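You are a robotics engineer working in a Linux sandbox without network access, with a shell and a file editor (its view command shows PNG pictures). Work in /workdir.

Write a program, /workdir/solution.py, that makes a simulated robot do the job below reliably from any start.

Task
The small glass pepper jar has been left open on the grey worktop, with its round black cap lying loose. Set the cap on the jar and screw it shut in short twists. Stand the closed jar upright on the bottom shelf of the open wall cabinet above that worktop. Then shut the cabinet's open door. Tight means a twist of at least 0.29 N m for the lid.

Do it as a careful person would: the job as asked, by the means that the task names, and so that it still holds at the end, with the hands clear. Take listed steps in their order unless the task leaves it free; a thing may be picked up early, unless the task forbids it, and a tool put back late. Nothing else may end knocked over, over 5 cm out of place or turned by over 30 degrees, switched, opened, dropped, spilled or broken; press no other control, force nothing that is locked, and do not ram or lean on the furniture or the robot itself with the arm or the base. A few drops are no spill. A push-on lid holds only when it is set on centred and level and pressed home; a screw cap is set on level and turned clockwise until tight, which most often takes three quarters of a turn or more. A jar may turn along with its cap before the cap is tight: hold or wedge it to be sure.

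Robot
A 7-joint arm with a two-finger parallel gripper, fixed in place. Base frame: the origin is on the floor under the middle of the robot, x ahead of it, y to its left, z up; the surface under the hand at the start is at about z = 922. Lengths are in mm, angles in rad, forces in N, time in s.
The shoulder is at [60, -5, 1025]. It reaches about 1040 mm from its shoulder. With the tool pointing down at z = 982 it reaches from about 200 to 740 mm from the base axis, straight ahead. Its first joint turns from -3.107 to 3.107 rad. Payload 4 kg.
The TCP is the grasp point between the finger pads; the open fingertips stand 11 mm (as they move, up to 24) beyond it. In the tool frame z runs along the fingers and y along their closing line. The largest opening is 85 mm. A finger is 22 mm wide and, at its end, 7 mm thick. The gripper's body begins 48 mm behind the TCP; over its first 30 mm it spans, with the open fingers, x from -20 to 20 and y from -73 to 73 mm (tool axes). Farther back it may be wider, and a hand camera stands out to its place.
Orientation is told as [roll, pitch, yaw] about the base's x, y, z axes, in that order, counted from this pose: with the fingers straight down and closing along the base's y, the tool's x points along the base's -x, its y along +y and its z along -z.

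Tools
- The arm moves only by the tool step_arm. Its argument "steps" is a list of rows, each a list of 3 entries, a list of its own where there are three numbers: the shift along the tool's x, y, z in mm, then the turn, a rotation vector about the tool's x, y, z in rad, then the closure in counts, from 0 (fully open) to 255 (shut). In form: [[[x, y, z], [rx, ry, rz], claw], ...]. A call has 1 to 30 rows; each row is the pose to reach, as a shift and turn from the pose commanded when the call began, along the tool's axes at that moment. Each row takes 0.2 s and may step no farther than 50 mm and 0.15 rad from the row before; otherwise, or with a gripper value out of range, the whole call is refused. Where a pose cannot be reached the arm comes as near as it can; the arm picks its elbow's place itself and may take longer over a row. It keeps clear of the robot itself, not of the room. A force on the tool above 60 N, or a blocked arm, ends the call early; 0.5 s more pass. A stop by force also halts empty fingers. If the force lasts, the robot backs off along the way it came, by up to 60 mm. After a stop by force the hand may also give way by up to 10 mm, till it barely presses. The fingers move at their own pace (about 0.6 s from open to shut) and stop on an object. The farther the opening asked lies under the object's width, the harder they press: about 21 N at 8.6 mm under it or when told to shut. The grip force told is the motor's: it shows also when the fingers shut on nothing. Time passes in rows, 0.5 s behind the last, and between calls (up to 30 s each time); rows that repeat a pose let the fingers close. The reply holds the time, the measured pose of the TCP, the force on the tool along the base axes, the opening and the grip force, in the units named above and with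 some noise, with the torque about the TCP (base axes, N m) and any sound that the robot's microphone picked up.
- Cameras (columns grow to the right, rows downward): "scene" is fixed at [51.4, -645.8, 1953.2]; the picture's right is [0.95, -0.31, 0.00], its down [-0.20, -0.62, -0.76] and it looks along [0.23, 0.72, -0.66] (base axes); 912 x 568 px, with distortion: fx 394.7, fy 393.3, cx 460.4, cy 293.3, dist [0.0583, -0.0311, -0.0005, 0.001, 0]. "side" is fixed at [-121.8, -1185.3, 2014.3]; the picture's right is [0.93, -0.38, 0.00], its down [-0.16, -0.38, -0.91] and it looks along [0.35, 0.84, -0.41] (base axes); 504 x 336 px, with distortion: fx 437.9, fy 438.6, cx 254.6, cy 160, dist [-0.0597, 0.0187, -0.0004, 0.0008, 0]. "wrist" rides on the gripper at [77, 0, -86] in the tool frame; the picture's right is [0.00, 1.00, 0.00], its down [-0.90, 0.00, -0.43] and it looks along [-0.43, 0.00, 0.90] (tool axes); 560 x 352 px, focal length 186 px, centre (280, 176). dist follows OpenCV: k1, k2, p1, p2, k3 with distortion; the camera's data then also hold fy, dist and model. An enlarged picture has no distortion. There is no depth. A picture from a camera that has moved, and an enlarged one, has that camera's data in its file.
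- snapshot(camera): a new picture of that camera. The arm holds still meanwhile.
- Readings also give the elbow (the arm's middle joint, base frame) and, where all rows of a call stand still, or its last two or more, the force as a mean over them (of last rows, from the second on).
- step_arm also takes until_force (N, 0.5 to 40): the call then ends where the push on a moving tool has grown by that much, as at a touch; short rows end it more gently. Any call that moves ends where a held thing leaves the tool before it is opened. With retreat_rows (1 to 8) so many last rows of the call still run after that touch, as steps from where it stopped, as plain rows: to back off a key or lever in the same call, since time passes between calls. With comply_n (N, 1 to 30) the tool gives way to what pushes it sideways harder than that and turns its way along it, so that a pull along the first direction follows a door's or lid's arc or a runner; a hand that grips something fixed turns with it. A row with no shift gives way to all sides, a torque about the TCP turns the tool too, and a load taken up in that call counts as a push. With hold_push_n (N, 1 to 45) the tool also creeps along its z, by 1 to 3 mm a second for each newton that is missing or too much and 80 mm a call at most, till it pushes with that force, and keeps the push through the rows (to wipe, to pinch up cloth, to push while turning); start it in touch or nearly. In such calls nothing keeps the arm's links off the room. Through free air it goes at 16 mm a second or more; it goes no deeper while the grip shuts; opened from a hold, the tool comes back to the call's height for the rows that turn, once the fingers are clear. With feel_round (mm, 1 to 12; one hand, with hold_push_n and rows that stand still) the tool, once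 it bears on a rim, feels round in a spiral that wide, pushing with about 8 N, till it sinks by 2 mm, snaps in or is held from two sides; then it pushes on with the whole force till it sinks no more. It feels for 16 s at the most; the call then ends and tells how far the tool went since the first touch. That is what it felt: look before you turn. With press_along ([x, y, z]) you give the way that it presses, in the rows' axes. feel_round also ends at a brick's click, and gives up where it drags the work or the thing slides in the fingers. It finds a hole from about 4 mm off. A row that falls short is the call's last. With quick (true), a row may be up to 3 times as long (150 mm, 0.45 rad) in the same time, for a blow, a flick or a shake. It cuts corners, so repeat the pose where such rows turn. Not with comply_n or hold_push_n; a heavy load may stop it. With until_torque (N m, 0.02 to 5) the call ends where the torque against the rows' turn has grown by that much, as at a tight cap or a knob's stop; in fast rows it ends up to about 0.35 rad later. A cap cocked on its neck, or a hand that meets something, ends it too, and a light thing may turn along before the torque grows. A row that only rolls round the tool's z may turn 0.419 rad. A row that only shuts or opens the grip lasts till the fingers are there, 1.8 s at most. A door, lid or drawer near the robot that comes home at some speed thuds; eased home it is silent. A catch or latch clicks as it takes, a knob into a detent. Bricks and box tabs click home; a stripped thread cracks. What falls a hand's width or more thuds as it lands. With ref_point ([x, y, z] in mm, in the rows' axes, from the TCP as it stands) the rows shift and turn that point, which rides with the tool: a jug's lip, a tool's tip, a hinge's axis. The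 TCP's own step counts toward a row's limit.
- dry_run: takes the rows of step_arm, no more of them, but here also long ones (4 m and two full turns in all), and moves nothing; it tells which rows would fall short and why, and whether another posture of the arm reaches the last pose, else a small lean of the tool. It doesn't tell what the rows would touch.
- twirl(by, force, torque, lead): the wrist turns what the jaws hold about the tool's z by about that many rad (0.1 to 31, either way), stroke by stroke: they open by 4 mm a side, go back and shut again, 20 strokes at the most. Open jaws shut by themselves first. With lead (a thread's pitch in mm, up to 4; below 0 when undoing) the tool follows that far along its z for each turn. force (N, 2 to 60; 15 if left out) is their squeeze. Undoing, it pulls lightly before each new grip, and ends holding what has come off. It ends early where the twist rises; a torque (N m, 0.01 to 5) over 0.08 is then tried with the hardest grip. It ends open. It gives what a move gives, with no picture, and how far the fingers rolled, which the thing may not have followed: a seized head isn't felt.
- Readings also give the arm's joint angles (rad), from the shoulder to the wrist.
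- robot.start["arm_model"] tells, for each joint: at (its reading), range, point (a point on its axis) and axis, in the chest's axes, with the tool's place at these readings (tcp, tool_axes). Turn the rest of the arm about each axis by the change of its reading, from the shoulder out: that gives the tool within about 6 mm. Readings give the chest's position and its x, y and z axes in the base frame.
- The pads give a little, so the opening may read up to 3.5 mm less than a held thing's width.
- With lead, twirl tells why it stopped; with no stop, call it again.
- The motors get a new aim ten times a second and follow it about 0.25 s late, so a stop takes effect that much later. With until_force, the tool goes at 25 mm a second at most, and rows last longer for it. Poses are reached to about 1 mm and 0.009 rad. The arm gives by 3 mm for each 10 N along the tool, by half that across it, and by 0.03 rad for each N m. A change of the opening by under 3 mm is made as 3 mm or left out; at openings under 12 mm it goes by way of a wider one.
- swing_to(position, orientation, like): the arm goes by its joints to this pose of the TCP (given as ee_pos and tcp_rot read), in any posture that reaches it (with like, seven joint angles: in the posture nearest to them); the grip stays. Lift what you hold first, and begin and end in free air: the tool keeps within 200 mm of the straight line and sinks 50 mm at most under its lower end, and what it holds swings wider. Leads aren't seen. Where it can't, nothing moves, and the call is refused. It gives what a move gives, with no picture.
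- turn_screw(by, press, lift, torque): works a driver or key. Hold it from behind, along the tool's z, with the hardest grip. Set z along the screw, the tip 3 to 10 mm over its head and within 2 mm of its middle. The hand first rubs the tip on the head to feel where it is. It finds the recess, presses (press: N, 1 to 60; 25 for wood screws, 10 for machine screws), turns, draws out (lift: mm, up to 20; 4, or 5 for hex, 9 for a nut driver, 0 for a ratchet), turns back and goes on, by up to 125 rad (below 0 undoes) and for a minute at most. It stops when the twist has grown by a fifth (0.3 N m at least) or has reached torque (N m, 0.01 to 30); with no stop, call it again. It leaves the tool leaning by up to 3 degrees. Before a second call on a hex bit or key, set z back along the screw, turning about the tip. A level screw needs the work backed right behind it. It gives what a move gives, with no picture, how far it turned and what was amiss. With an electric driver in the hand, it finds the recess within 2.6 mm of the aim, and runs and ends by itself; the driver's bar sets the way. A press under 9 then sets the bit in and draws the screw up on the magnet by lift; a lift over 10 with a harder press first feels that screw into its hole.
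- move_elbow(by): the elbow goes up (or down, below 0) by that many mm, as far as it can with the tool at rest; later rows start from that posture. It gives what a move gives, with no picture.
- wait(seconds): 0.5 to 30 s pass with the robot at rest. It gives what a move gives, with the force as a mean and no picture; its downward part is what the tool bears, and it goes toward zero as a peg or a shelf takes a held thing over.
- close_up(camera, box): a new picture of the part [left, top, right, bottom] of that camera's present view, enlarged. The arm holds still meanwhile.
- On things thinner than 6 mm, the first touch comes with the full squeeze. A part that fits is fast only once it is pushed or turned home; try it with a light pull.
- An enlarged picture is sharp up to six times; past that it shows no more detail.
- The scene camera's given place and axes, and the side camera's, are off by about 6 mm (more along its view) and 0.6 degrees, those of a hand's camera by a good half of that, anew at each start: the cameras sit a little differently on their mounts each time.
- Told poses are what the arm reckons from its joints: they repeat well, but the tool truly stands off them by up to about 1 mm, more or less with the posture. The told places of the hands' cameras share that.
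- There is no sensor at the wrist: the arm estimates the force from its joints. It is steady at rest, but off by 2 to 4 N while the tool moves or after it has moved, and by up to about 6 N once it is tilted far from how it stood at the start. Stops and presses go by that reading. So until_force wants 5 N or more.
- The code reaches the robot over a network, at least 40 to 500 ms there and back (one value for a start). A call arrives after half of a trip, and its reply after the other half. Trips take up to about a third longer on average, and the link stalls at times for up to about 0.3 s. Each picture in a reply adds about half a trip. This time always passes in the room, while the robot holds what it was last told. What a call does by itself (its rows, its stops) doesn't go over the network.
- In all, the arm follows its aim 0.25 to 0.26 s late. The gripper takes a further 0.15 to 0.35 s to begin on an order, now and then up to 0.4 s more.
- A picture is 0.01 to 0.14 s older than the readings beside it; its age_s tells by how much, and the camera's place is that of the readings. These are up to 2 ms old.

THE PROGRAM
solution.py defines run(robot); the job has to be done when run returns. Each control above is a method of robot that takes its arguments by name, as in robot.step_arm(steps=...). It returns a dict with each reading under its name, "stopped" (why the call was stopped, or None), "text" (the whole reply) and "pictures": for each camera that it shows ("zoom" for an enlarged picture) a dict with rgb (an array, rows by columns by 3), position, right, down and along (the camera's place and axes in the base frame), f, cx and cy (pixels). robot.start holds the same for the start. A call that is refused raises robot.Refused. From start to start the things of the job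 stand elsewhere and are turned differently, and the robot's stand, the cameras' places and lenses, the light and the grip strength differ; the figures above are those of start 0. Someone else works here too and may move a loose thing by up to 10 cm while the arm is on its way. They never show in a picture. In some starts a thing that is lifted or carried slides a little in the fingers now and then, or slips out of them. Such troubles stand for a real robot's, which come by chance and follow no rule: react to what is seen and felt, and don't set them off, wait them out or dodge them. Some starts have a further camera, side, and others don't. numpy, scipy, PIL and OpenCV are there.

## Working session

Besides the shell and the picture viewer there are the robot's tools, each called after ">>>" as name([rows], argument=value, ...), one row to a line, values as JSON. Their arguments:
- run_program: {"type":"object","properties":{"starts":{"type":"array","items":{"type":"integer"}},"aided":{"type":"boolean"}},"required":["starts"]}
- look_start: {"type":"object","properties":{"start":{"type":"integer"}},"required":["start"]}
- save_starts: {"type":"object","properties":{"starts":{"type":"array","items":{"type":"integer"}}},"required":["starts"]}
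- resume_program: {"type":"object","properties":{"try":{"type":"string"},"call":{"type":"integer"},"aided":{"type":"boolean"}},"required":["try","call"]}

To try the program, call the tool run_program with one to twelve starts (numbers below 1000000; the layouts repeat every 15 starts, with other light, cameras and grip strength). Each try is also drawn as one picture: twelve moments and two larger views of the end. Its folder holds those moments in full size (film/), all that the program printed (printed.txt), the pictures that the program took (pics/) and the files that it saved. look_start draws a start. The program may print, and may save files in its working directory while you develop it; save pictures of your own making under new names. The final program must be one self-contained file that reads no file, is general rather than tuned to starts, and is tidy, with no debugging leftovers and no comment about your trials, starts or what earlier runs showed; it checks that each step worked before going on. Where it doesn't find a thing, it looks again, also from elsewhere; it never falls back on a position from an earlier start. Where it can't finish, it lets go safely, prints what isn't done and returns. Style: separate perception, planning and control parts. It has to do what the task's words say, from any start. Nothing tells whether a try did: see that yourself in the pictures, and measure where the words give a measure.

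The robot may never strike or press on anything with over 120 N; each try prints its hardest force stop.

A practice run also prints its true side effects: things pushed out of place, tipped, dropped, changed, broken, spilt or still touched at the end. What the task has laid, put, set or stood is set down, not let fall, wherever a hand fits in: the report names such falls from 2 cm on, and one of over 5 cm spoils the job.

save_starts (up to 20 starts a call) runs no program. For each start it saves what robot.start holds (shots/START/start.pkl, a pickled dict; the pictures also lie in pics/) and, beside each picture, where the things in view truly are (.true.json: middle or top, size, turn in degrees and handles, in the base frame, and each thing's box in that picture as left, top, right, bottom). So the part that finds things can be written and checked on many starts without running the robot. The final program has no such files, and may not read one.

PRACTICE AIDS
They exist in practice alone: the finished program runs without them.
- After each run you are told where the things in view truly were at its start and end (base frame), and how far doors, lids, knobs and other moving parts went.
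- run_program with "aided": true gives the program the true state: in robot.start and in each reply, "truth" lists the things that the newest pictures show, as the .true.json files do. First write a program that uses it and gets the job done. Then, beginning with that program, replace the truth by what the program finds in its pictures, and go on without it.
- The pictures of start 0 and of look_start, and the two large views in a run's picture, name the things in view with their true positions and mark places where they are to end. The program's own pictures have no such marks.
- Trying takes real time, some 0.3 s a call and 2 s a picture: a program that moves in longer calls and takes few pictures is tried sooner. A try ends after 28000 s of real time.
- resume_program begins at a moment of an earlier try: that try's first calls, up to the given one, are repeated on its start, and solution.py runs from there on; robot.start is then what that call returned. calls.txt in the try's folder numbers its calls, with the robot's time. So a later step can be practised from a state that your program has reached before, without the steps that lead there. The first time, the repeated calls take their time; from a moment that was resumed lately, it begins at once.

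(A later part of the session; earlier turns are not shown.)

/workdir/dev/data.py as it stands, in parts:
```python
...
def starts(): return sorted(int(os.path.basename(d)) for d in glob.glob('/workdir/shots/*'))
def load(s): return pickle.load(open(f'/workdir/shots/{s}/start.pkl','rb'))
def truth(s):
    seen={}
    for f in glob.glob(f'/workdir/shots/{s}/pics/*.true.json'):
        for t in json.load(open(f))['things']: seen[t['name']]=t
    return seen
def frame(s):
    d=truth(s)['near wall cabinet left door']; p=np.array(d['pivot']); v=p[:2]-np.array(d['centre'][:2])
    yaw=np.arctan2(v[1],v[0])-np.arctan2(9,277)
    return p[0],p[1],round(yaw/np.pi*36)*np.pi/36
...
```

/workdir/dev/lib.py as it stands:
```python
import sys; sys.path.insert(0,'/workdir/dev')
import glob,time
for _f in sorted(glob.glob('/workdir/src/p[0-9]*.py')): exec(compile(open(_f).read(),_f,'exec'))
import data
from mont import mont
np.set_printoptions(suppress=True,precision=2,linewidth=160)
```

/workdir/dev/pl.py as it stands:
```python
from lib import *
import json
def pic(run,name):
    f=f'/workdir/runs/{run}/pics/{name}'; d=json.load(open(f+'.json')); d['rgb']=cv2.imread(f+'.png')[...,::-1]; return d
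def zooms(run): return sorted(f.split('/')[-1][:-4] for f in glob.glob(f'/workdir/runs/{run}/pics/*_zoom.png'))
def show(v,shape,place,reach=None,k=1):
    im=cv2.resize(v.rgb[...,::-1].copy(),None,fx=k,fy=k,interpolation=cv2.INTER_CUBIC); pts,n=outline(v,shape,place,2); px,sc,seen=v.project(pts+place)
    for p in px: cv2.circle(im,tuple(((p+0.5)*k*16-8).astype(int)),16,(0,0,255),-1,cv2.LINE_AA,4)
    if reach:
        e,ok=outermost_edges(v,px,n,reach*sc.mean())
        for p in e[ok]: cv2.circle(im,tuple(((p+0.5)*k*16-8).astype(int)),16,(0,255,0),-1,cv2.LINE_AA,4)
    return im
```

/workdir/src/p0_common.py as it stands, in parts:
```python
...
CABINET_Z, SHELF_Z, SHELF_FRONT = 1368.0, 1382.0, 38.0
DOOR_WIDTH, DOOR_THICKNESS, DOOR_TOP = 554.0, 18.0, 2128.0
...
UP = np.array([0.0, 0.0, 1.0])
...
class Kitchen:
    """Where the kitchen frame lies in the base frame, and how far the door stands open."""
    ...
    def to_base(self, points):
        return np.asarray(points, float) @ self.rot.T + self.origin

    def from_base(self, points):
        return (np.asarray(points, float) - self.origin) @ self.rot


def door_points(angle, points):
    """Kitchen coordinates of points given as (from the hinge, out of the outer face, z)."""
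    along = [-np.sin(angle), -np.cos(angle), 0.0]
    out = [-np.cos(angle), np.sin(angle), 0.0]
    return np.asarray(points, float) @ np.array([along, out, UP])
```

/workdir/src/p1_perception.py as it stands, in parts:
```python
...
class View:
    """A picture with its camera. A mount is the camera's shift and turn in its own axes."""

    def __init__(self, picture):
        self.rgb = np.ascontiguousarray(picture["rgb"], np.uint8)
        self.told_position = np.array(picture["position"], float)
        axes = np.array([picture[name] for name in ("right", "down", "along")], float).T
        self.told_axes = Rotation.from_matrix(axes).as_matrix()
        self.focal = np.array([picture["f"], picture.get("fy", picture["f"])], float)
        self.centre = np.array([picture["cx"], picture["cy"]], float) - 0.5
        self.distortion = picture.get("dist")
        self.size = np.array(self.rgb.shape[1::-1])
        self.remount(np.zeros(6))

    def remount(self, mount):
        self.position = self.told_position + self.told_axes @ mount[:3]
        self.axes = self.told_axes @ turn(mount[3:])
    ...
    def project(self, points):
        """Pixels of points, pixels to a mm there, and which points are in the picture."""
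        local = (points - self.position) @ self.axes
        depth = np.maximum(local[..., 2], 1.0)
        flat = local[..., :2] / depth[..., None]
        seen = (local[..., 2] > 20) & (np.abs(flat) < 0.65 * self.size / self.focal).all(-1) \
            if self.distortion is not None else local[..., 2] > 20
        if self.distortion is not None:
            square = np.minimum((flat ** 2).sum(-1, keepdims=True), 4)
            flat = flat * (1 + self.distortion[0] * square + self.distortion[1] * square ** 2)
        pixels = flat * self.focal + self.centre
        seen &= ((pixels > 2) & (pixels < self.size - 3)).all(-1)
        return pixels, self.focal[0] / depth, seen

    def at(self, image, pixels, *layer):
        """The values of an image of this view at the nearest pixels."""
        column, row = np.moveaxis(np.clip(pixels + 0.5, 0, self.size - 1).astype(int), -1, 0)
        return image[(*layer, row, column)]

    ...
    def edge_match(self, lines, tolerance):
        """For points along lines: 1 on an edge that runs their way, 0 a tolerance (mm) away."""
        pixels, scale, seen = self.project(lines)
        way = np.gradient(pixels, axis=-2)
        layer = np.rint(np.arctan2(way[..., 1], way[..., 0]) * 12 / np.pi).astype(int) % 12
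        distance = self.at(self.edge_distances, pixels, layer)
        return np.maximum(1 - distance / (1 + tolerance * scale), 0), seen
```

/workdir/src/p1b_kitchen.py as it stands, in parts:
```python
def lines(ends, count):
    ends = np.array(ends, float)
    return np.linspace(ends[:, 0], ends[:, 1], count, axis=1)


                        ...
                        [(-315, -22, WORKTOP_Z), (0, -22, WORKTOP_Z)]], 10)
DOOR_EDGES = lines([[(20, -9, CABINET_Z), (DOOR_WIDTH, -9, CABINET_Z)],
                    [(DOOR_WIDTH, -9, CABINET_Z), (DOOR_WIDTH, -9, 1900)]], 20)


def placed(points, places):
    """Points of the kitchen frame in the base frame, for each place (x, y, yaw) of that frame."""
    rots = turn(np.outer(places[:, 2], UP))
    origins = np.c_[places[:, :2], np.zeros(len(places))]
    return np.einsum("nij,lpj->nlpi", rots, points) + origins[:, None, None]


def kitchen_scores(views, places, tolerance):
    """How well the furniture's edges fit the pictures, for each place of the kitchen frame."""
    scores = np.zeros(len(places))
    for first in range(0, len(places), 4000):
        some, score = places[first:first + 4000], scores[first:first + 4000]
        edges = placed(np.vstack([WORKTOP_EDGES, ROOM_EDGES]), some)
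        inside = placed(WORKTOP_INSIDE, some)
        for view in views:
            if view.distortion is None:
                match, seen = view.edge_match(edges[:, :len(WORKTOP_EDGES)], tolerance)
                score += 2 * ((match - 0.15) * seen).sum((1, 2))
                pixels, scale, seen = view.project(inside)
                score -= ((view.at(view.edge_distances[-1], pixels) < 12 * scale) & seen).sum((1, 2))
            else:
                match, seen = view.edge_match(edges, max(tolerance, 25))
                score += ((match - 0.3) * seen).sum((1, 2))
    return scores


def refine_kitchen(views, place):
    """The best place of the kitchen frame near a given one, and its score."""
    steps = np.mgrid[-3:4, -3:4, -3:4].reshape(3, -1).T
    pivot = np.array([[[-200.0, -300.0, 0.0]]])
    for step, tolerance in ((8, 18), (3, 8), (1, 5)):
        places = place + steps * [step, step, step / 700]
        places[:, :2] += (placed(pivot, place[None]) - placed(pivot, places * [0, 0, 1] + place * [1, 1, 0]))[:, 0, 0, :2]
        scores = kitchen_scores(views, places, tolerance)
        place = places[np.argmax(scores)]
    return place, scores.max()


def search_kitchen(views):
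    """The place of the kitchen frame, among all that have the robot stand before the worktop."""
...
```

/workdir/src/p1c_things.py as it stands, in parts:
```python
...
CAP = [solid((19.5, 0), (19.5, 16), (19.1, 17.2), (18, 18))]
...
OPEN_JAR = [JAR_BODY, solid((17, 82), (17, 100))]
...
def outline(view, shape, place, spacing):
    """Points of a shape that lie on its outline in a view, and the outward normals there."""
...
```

View /workdir/work/m.png

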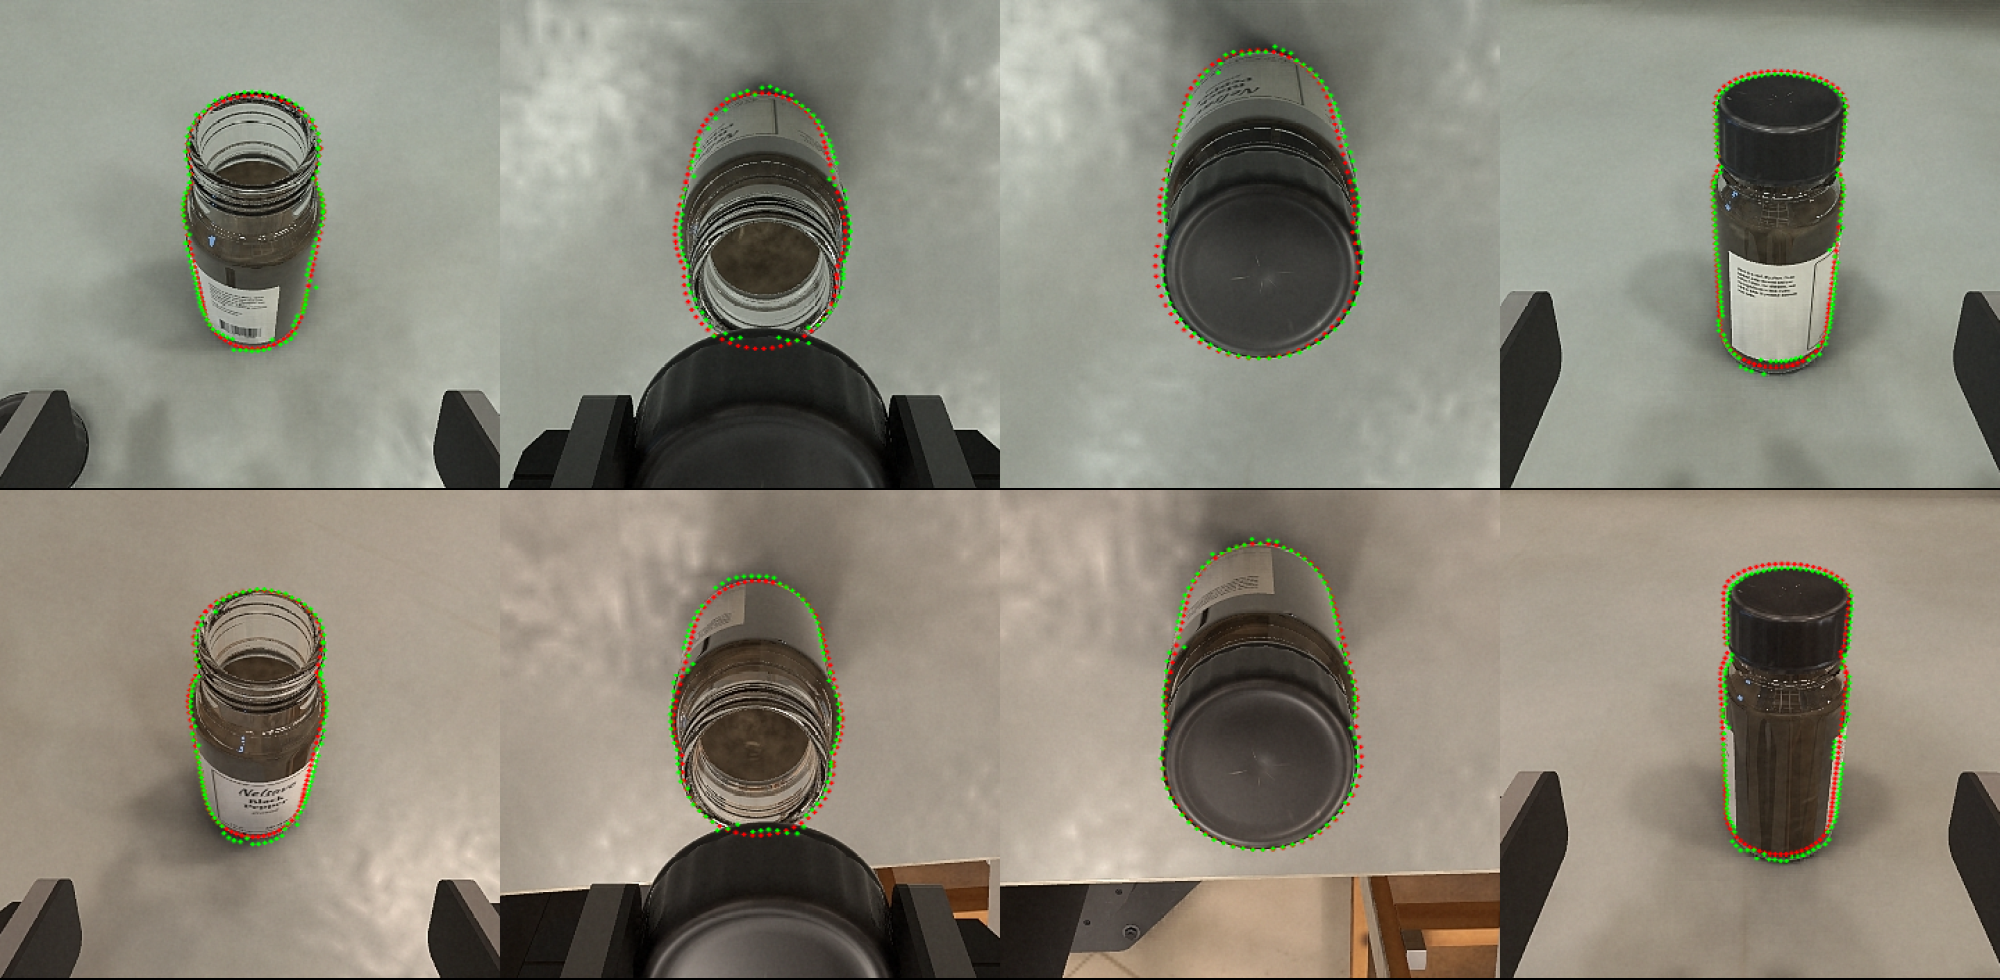

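```bash
cd /workdir && python3 - <<'E'
s=open('src/p1_perception.py').read()
s=s.replace('''        seen = (local[..., 2] > 20) & (np.abs(flat) < 0.65 * self.size / self.focal).all(-1) \\
            if self.distortion is not None else local[..., 2] > 20
        if self.distortion is not None:
''','''        seen = local[..., 2] > 20
        if self.distortion is not None:
            seen &= (np.abs(flat) < 0.65 * self.size / self.focal).all(-1)
''')
s=s.replace('''        pixels = flat * self.focal + self.centre
''','''        if self.opening is not None:
            aside, down = np.abs(flat[..., 0]), flat[..., 1]
            past_fingers = down < 0.1 + 0.45 * np.maximum(aside - 0.6, 0)
            if self.opening > 55:
                seen &= past_fingers | ((aside < self.opening / 250) & (down < 0.6))
            else:
                seen &= past_fingers & ((down < 0) | (aside > 0.3))
        pixels = flat * self.focal + self.centre
''')
s=s.replace('''    """A picture with its camera. A mount is the camera's shift and turn in its own axes."""

    def __init__(self, picture):
''','''    """A picture with its camera. A mount is the camera's shift and turn in its own axes.

    For the wrist camera, the gripper's opening tells what part of the picture the hand hides.
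    """

    def __init__(self, picture, opening=None):
        self.opening = opening
''')
open('src/p1_perception.py','w').write(s)
s=open('src/p1b_kitchen.py').read()
s=s.replace("if view.distortion is None:","if view.opening is not None:")
open('src/p1b_kitchen.py','w').write(s)
E
cat >> src/p1c_things.py <<'E'


def outline_scores(view, shape, places):
    """For each place, what share of a shape's outline shows as a crisp edge if it stands there."""
    scores = np.zeros(len(places))
    right, down = (slope.mean(2) for slope in view.slopes)
    cells = np.unique(np.round(places / 50), axis=0, return_inverse=True)[1].ravel()
    for cell in np.unique(cells[view.project(places)[2] | view.project(places + shape[-1].mean(0))[2]]):
        some = cells == cell
        points, normals = outline(view, shape, places[some].mean(0), 4.0)
        pixels, _, seen = view.project(points + places[some, None])
        across = view.at(right, pixels) * normals[:, 0] + view.at(down, pixels) * normals[:, 1]
        along = view.at(down, pixels) * normals[:, 0] - view.at(right, pixels) * normals[:, 1]
        edge = across / 0.09 if shape is CAP else np.abs(across) / 0.04
        edge = np.clip(edge, 0, 1) * np.abs(across) ** 2 / (across ** 2 + 2 * along ** 2 + 1e-9)
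        scores[some] = (edge * seen).sum(1) / np.maximum(seen.sum(1), 0.75 * len(points))
    return scores
E
cat > dev/v7.py <<'E'
from pl import *
import sys
G=np.mgrid[-335:280:2.,-1000:-10:2.].reshape(2,-1).T
def test(tag,v,K,jar,cap,js=OPEN_JAR):
    P=K.to_base(np.c_[G,np.full(len(G),922)]); out=[]; t=time.time()
    for sh,tr in ((js,jar),(CAP,cap)):
        sc=outline_scores(v,sh,P); d=np.linalg.norm(P[:,:2]-tr,axis=1); near=d<14
        b=np.argmax(sc*near); f=np.argmax(sc*(d>25))
        out.append('true %.2f err %4.1f false %.2f at %5d %5d (jar %3d)'%(sc[b]*near[b],d[b] if near[b] else 0,sc[f],*G[f],np.linalg.norm(P[f,:2]-jar)))
    print('%-16s'%tag,' | '.join(out),round(time.time()-t,1),flush=True)
if __name__=='__main__':
  for s in data.starts():
    T=data.truth(s); test(str(s),View(data.load(s)['pictures']['wrist'],85),Kitchen(*data.frame(s)),T['spice jar']['centre'][:2],T['lid']['centre'][:2])
  for run,s,names,j,c in (('019_start7',7,['006','013'],(578,-199),(550,-100)),('019_start7',7,['029','033','038','042'],(560,-240),(550,-100)),('019_start1',1,['004','009'],(709,-438),(600,-150))):
    for n in names:
        try: p=pic(run,n+'_wrist')
        except Exception: continue
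        test(run+n,View(p,85),Kitchen(*data.frame(s)),j,c)
E
cd dev; python3 v7.py
```

```text
0                true 0.77 err  8.1 false 0.52 at  -135  -302 (jar  25) | true 0.99 err  5.7 false 0.67 at   -45  -312 (jar  66) 1.6
1                true 0.37 err 13.9 false 0.40 at  -327  -422 (jar 336) | true 0.69 err  5.7 false 0.46 at   -67  -626 (jar   8) 1.5
2                true 0.00 err  0.0 false 0.36 at  -173  -346 (jar 275) | true 0.99 err  4.5 false 0.21 at  -335  -212 (jar 485) 1.8Traceback (most recent call last):
  File "/workdir/dev/v7.py", line 13, in <module>
    T=data.truth(s); test(str(s),View(data.load(s)['pictures']['wrist'],85),Kitchen(*data.frame(s)),T['spice jar']['centre'][:2],T['lid']['centre'][:2])
                                                                                                                                 ~^^^^^^^
KeyError: 'lid'
```

```bash
cd /workdir/dev && sed -i "s/T\['spice jar'\]\['centre'\]\[:2\],T\['lid'\]\['centre'\]\[:2\])/T['spice jar']['centre'][:2],data.K2B(data.frame(s),[-175,-346,0])[:2])/" v7.py && python3 v7.py
```

```text
0                true 0.77 err  8.1 false 0.52 at  -135  -302 (jar  25) | true 0.99 err  5.7 false 0.67 at   -45  -312 (jar  66) 1.6
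1                true 0.37 err 13.9 false 0.40 at  -327  -422 (jar 336) | true 0.69 err  5.7 false 0.46 at   -67  -626 (jar   8) 1.5
2                true 0.00 err  0.0 false 0.36 at  -173  -346 (jar 275) | true 0.99 err  4.5 false 0.21 at  -335  -212 (jar 485) 1.9
3                true 0.00 err  0.0 false 0.23 at  -327   -12 (jar 406) | true 0.00 err  0.0 false 0.03 at  -319   -46 (jar 377) 1.1
4                true 0.48 err  2.4 false 0.39 at   -17  -318 (jar  26) | true 0.99 err  2.0 false 0.51 at    13  -326 (jar   4) 1.3
5                true 0.29 err  4.1 false 0.39 at  -325   -70 (jar 513) | true 0.99 err  2.8 false 0.30 at   -71  -468 (jar  63) 2.0
6                true 0.44 err  2.0 false 0.38 at  -323   -80 (jar 474) | true 0.99 err  2.8 false 0.34 at    27  -404 (jar   2) 1.7
7                true 0.61 err  1.0 false 0.42 at  -177  -346 (jar 103) | true 0.99 err  0.0 false 0.49 at  -147  -448 (jar   3) 2.0
8                true 0.47 err  7.1 false 0.37 at  -177  -344 (jar 149) | true 0.99 err  0.0 false 0.31 at   -37  -390 (jar   3) 1.6
9                true 0.00 err  0.0 false 0.36 at  -173  -348 (jar 241) | true 0.99 err  6.3 false 0.35 at  -147  -352 (jar 215) 1.5
10               true 0.43 err  1.0 false 0.39 at  -325   -94 (jar 504) | true 0.99 err  4.0 false 0.40 at  -131  -570 (jar   9) 2.0
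11               true 0.55 err  5.8 false 0.42 at  -181  -344 (jar 121) | true 0.99 err  2.0 false 0.52 at     3  -424 (jar  80) 1.6
12               true 0.33 err 12.5 false 0.34 at  -181  -338 (jar 234) | true 0.97 err  8.9 false 0.59 at    37  -368 (jar  14) 1.5
13               true 0.10 err  7.6 false 0.39 at  -175  -344 (jar 268) | true 0.99 err  2.0 false 0.15 at  -331   -64 (jar 585) 2.1
14               true 0.45 err  1.0 false 0.40 at  -179  -342 (jar 189) | true 0.99 err  5.7 false 0.37 at  -117  -564 (jar  45) 2.0
15               true 0.79 err  1.0 false 0.58 at   -83  -300 (jar  27) | true 0.99 err  4.0 false 0.68 at   -39  -306 (jar  71) 1.4
16               true 0.27 err 10.6 false 0.40 at  -325  -418 (jar 337) | true 0.61 err 10.0 false 0.44 at   -55  -650 (jar  19) 1.4
17               true 0.00 err  0.0 false 0.37 at  -333  -650 (jar 366) | true 0.99 err  5.7 false 0.20 at  -125  -204 (jar 369) 1.7
18               true 0.00 err  0.0 false 0.20 at  -331   -12 (jar 409) | true 0.00 err  0.0 false 0.05 at  -327  -226 (jar 293) 1.0
19               true 0.46 err 13.2 false 0.42 at   -15  -314 (jar  25) | true 0.99 err  8.9 false 0.51 at    -1  -320 (jar  10) 1.4
20               true 0.23 err  6.4 false 0.40 at  -323   -66 (jar 515) | true 0.99 err  2.8 false 0.28 at   -65  -470 (jar  57) 2.0
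21               true 0.47 err  5.7 false 0.40 at  -329  -104 (jar 462) | true 0.99 err  2.0 false 0.43 at    27  -400 (jar   2) 1.7
22               true 0.65 err  3.6 false 0.41 at  -323   -66 (jar 417) | true 0.99 err  0.0 false 0.47 at  -147  -444 (jar   1) 2.0
23               true 0.50 err 11.4 false 0.38 at   -61  -394 (jar  25) | true 0.99 err  7.2 false 0.37 at   -45  -396 (jar   9) 1.6
24               true 0.00 err  0.0 false 0.35 at  -177  -344 (jar 246) | true 0.99 err  2.0 false 0.29 at  -175  -436 (jar 239) 1.4
25               true 0.31 err 11.2 false 0.39 at  -311  -110 (jar 484) | true 0.98 err  7.2 false 0.42 at  -129  -556 (jar   7) 2.0
26               true 0.55 err  1.4 false 0.46 at   -99  -396 (jar  25) | true 0.99 err 10.2 false 0.60 at    -9  -424 (jar  68) 1.5
27               true 0.28 err  2.1 false 0.39 at  -177  -346 (jar 229) | true 0.99 err  2.0 false 0.62 at    55  -376 (jar   5) 1.4
28               true 0.13 err  9.5 false 0.37 at  -179  -346 (jar 267) | true 0.99 err  4.5 false 0.30 at   -73  -224 (jar 377) 2.0
29               true 0.37 err  6.1 false 0.37 at  -177  -342 (jar 188) | true 0.99 err  2.0 false 0.32 at  -113  -574 (jar  55) 2.1
1000             true 0.50 err  9.2 false 0.38 at  -179  -340 (jar 225) | true 0.99 err  4.5 false 0.54 at  -141  -556 (jar   7) 1.9
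2001             true 0.45 err  8.0 false 0.37 at  -327  -592 (jar 400) | true 0.99 err  2.8 false 0.33 at    21  -404 (jar   4) 1.7
3002             true 0.00 err  0.0 false 0.35 at  -325  -106 (jar 557) | true 0.99 err  2.0 false 0.32 at  -121  -484 (jar 151) 1.7
4003             true 0.08 err 10.3 false 0.40 at  -175  -344 (jar 268) | true 0.99 err  2.0 false 0.19 at  -329  -108 (jar 544) 1.9
5004             true 0.00 err  0.0 false 0.36 at  -175  -348 (jar 243) | true 0.99 err  4.5 false 0.37 at  -151  -354 (jar 218) 1.5
019_start7006    true 0.88 err  3.6 false 0.44 at  -177  -350 (jar  99) | true 0.99 err  2.8 false 0.61 at  -117  -448 (jar  30) 3.3
019_start7013    true 0.88 err  2.2 false 0.50 at  -123  -456 (jar  26) | true 0.26 err  2.0 false 0.44 at  -123  -454 (jar  25) 2.7
019_start7029    true 0.79 err  6.0 false 0.53 at  -149  -462 (jar  28) | true 0.97 err  2.0 false 0.48 at  -177  -530 (jar  45) 1.4
019_start7033    true 0.39 err  4.5 false 0.40 at  -171  -346 (jar 140) | true 0.98 err  2.0 false 0.36 at  -159  -536 (jar  50) 1.3
019_start7038    true 0.17 err  4.0 false 0.30 at  -175  -346 (jar 140) | true 0.99 err  2.0 false 0.22 at  -159  -468 (jar  18) 1.2
019_start7042    true 0.46 err  2.8 false 0.35 at  -153  -460 (jar  28) | true 0.98 err  2.0 false 0.36 at  -217  -560 (jar  90) 1.2
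019_start1004    true 0.86 err  2.2 false 0.56 at   -47  -652 (jar  26) | true 0.99 err  2.0 false 0.68 at   -23  -668 (jar  54) 3.1
019_start1009    true 0.82 err  3.0 false 0.46 at   -53  -658 (jar  27) | true 0.00 err  0.0 false 0.43 at   -61  -660 (jar  26) 1.9
```

```bash
cd /workdir && python3 - <<'E'
s=open('src/p1b_kitchen.py').read()
s=s.replace('''DOOR_EDGES = lines([[(20, -9, CABINET_Z), (DOOR_WIDTH, -9, CABINET_Z)],
                    [(DOOR_WIDTH, -9, CABINET_Z), (DOOR_WIDTH, -9, 1900)]], 20)
''','''# The door's lower edge, free edge and handle, in the coordinates of door_points.
DOOR_EDGES = lines([[(100, -9, CABINET_Z), (DOOR_WIDTH, -9, CABINET_Z)],
                    [(DOOR_WIDTH, -9, CABINET_Z), (DOOR_WIDTH, -9, 1900)],
                    [(517, 32, 1445), (517, 32, 1535)]], 20)
''')
s=s.replace('''        places[:, :2] += (placed(pivot, place[None]) - placed(pivot, places * [0, 0, 1] + place * [1, 1, 0]))[:, 0, 0, :2]
''','''        middle = placed(pivot, places * [0, 0, 1])[:, 0, 0, :2]
        places[:, :2] -= middle - middle.mean(0)
''')
s+='''

def door_scores(views, kitchen, angles):
    """For each angle, how well the door's edges fit the pictures if it stands so."""
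    edges = kitchen.to_base([door_points(angle, DOOR_EDGES) for angle in angles])
    matches = [view.edge_match(edges, 25) for view in views]
    return sum(((match - 0.3) * seen).sum((1, 2)) for match, seen in matches)
'''
open('src/p1b_kitchen.py','w').write(s)
E
cat > dev/v8.py <<'E'
from pl import *
A=np.radians(np.arange(0,111.))
for s in data.starts():
    P=data.load(s)['pictures']; V={n:View(P[n],85 if n=='wrist' else None) for n in P}; fr=np.array(data.frame(s)); out=[]
    for cams in (('wrist','scene'),('wrist','scene','side')):
        p,sc=search_kitchen([V[n] for n in cams]); p,sw=refine_kitchen([V['wrist']],p)
        e=Kitchen(*fr).from_base(Kitchen(*p).to_base([0,-300,0]))-[0,-300,0]
        d=door_scores([V[n] for n in cams[1:]],Kitchen(*p),A)
        out.append('%4d %4d %5.1f sc%3d %3d door %3d %3d at0 %3d other %3d'%(e[0],e[1],np.degrees(p[2]-fr[2]),sc,sw,25+d[25:].argmax(),d[25:].max(),d[:5].max(),d[25:80].max()))
    print('%5d'%s,' | '.join(out),flush=True)
E
cd dev; python3 v8.py; ls ../runs/026*/pics | head -40
```

```text
    0   -1  -16  -0.1 sc 96  38 door  91  18 at0  11 other  14 |   -1  -16  -0.1 sc144  38 door  91  33 at0  12 other  23
    1    3   -2   0.0 sc102  41 door  89  12 at0  10 other  12 |    3   -2   0.0 sc154  41 door  90  28 at0  22 other  19
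    2    6    0   0.0 sc 93  44 door  41  16 at0  12 other  16 |    6    0   0.0 sc150  44 door  92  34 at0  38 other  13
    3    0    0   0.1 sc 66  23 door  40   8 at0  18 other   8 |   -1   -1  -0.5 sc113  23 door  86  15 at0  30 other   7
    4   -3   -6   0.5 sc 86  40 door  50  17 at0  14 other  17 |   -4   -8  -0.0 sc130  41 door  92  46 at0  32 other   7
    5    1   -4   0.2 sc 77  40 door  90  11 at0  18 other   8 |    1   -4   0.2 sc122  40 door  89  25 at0  35 other   9
    6    4   -2   0.6 sc 80  37 door  94  24 at0   3 other  16 |    2   -5   0.1 sc120  39 door  92  38 at0  22 other  22
    7    0   -1  -0.1 sc 96  44 door  92  16 at0  21 other  13 |    0   -1  -0.1 sc136  44 door  92  29 at0  38 other  14
    8    0   -7  -0.1 sc 99  42 door  25  21 at0  12 other  21 |    0   -7  -0.1 sc120  42 door  92  48 at0  31 other   9
    9    0    6  -0.1 sc 83  40 door  25  12 at0  21 other  12 |    0    6  -0.1 sc135  40 door  89  26 at0  37 other  10
   10    0    6   0.2 sc 83  42 door  83  19 at0   5 other  13 |    0    6   0.2 sc116  42 door  89  28 at0  28 other  14
   11   -3    1   0.3 sc 88  39 door  88  17 at0  12 other  14 |    0    1   0.2 sc132  37 door  88  31 at0  22 other  16
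   12   -5    0  -0.2 sc 91  36 door  97  20 at0  19 other   5 |   -5    0  -0.2 sc111  36 door  91  49 at0  32 other   5
   13   -1    8  -0.2 sc 94  43 door  90  14 at0  11 other  10 |   -1    8  -0.2 sc137  43 door  91  36 at0  30 other  12
   14   -2    0  -0.0 sc 97  43 door  91  25 at0  13 other  19 |   -2    0   0.0 sc139  43 door  91  36 at0  37 other  13
   15    8  -12   0.3 sc 85  38 door  96  16 at0  11 other   8 |    4  -13   0.2 sc 92  37 door  95  52 at0  -4 other  -8
   16    1    3   0.3 sc 89  39 door  46  11 at0  12 other  11 |    1    3   0.3 sc146  39 door  89  21 at0  27 other  16
   17   -1   -1   0.3 sc 71  44 door  87  24 at0   5 other  19 |   -1   -1   0.3 sc113  44 door  87  34 at0  18 other  25
   18    1    9   1.8 sc 63  19 door  94  20 at0  10 other  15 |   -7   -3  -0.7 sc 99  23 door  93  29 at0  37 other  14
   19   -5   -5   0.1 sc 97  41 door  25  24 at0  13 other  24 |   -5   -5   0.1 sc149  41 door  90  34 at0  34 other  23
   20    1   -1  -0.3 sc 83  43 door  90  16 at0  15 other  16 |    1   -1  -0.3 sc112  43 door  87  21 at0  46 other  15
   21    0   10   0.6 sc 82  38 door  29  15 at0   8 other  15 |   -1    8   0.2 sc135  39 door  89  32 at0  30 other  12
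   22    4  -17   0.1 sc 79  28 door  84  19 at0   7 other  17 |    4  -10   0.0 sc116  42 door  93  26 at0  26 other  14
   23   -4  -10  -0.2 sc 66  40 door  91  32 at0  24 other  13 |  -11  -11  -0.1 sc105  38 door  91  43 at0  32 other  16
   24    0    0   0.1 sc 64  40 door  51  16 at0   3 other  16 |    0    0   0.1 sc118  40 door  92  28 at0  13 other  21
   25    9    0   0.0 sc 88  40 door  88  21 at0  10 other   7 |    9    0   0.0 sc121  40 door  88  34 at0  34 other   3
   26   -6   -9   0.2 sc 87  37 door  89  18 at0  13 other  16 |   -1   -8   0.2 sc 91  38 door  90  45 at0  -5 other  -1
   27   -1    3   0.1 sc 93  36 door  43  19 at0  17 other  19 |   -1    3   0.1 sc146  36 door  90  24 at0  43 other  16
   28    0  -12  -0.2 sc 93  43 door  92  24 at0  18 other   6 |    0  -10   0.2 sc135  42 door  93  36 at0  34 other   4
   29    0   -2   0.0 sc105  42 door  91  30 at0  12 other  13 |    0   -2   0.0 sc145  42 door  91  38 at0  34 other  10
 1000    0   -5  -0.1 sc 92  44 door  28  15 at0   8 other  15 |    0   -5  -0.1 sc134  44 door  94  37 at0  25 other  20
 2001   -2   -4   0.2 sc 89  37 door  93  18 at0  15 other  16 |   -1   -2   0.6 sc130  36 door  91  34 at0  30 other  15
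 3002    3   -7  -0.2 sc 85  36 door  32  17 at0   8 other  17 |    3   -7  -0.2 sc137  36 door  94  36 at0  35 other  15
 4003    1   27  -0.2 sc 97  38 door  89  24 at0  11 other   7 |    1   27  -0.2 sc147  38 door  89  35 at0  24 other  19
 5004    0    3  -0.1 sc 84  41 door  45  17 at0   5 other  17 |    0    3  -0.1 sc132  41 door  45  25 at0  19 other  25
../runs/026_start1/pics:
000_scene.json
000_scene.png
000_side.json
000_side.png
000_wrist.json
000_wrist.png
023_scene.json
023_scene.png
025_scene.json
025_scene.png
027_scene.json
027_scene.png
029_scene.json
029_scene.png
031_scene.json
031_scene.png
033_scene.json
033_scene.png
035_scene.json
035_scene.png
037_scene.json
037_scene.png
039_scene.json
039_scene.png
041_scene.json
041_scene.png
043_scene.json
043_scene.png
045_scene.json
045_scene.png
047_scene.json
047_scene.png

../runs/026_start2/pics:
000_scene.json
000_scene.png
000_side.json
000_side.png
000_wrist.json
```

```bash
cd /workdir && cat > dev/v9.py <<'E'
from pl import *
A=np.radians(np.arange(60,106.))
def door(views,K):
    tot=0
    for v in views:
        inner=K.from_base(v.position)[1]<0
        edge=np.linspace((15,-18*inner,CABINET_Z),(DOOR_WIDTH,-18*inner,CABINET_Z),60)
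        E=K.to_base([door_points(a,edge) for a in A])[:,None]+np.arange(-30,31,1.5)[:,None,None]*UP
        m,seen=v.edge_match(E,2.5); tot=tot+((m-0.15)*seen).sum(-1).max(1)
    return tot
for s in data.starts():
    P=data.load(s)['pictures']; V={n:View(P[n],85 if n=='wrist' else None) for n in P}; fr=np.array(data.frame(s)); out=[]
    for cams in (('scene',),('side',),('scene','side')):
        d=door([V[n] for n in cams],Kitchen(*fr)); b=d.argmax()
        out.append('door %3d sc %3d other %3d'%(60+b,d.max(),d[np.abs(np.arange(len(d))-b)>6].max()))
    print('%5d'%s,' | '.join(out),flush=True)
E
cd dev; python3 v9.py
```

```text
    0 door  90 sc  37 other   5 | door  89 sc  18 other  10 | door  90 sc  54 other   9
    1 door  90 sc  23 other   6 | door  90 sc  12 other   6 | door  90 sc  35 other  10
    2 door  89 sc  38 other  14 | door  75 sc  14 other  12 | door  89 sc  43 other  22
    3 door  90 sc  32 other   1 | door  92 sc  30 other  21 | door  90 sc  58 other  19
    4 door  89 sc  29 other   7 | door  90 sc  32 other   6 | door  90 sc  58 other   6
    5 door  90 sc  42 other   4 | door  89 sc  39 other  11 | door  90 sc  81 other  13
    6 door  89 sc  38 other   3 | door  91 sc  37 other  18 | door  89 sc  69 other  21
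    7 door  90 sc  44 other   2 | door  93 sc  23 other  15 | door  90 sc  67 other  13
    8 door  91 sc  28 other   8 | door  90 sc  41 other   1 | door  90 sc  66 other   9
    9 door  89 sc  34 other  19 | door  90 sc  15 other   8 | door  89 sc  49 other  26
   10 door  90 sc  35 other   6 | door  89 sc  40 other   7 | door  90 sc  70 other  13
   11 door  91 sc  32 other   4 | door  90 sc  26 other  22 | door  90 sc  58 other  19
   12 door  91 sc  29 other  17 | door  90 sc  23 other   7 | door  90 sc  52 other  26
   13 door  91 sc  35 other   8 | door  85 sc  20 other  17 | door  91 sc  50 other  26
   14 door  88 sc  41 other   4 | door  90 sc  25 other   9 | door  88 sc  65 other  18
   15 door  90 sc  41 other   2 | door  90 sc  39 other  11 | door  90 sc  81 other  10
   16 door  90 sc  21 other   6 | door  90 sc  21 other  10 | door  90 sc  42 other  14
   17 door  91 sc  37 other   5 | door  89 sc  32 other  13 | door  90 sc  67 other  16
   18 door  89 sc  38 other   0 | door  90 sc  46 other  31 | door  89 sc  81 other  36
   19 door  90 sc  22 other   9 | door  86 sc  22 other  15 | door  88 sc  40 other  25
   20 door  91 sc  39 other   2 | door  89 sc  36 other   5 | door  90 sc  69 other   7
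   21 door  90 sc  25 other   9 | door 103 sc  17 other  16 | door  90 sc  40 other  23
   22 door  91 sc  34 other  12 | door 105 sc  17 other  16 | door  91 sc  46 other  21
   23 door  90 sc  33 other  -3 | door  90 sc  32 other   3 | door  90 sc  65 other   0
   24 door  89 sc  32 other   5 | door  90 sc  24 other  12 | door  90 sc  57 other  11
   25 door  90 sc  35 other   9 | door  88 sc  26 other  13 | door  90 sc  61 other  22
   26 door  90 sc  38 other   2 | door  91 sc  32 other  10 | door  90 sc  70 other  11
   27 door  90 sc  18 other   9 | door  90 sc  32 other  23 | door  90 sc  50 other  29
   28 door  91 sc  39 other   4 | door  90 sc  26 other  15 | door  90 sc  65 other  18
   29 door  91 sc  42 other   2 | door  91 sc  38 other  12 | door  91 sc  81 other  13
 1000 door  88 sc  29 other   3 | door  90 sc  38 other   6 | door  89 sc  58 other  12
 2001 door  89 sc  38 other   2 | door  90 sc  38 other   6 | door  90 sc  74 other   7
 3002 door  89 sc  38 other  11 | door  87 sc  21 other  17 | door  89 sc  56 other  29
 4003 door  90 sc  43 other   3 | door  89 sc  22 other   8 | door  90 sc  64 other  11
 5004 door  89 sc  35 other   4 | door  91 sc  43 other   9 | door  90 sc  68 other   8
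```

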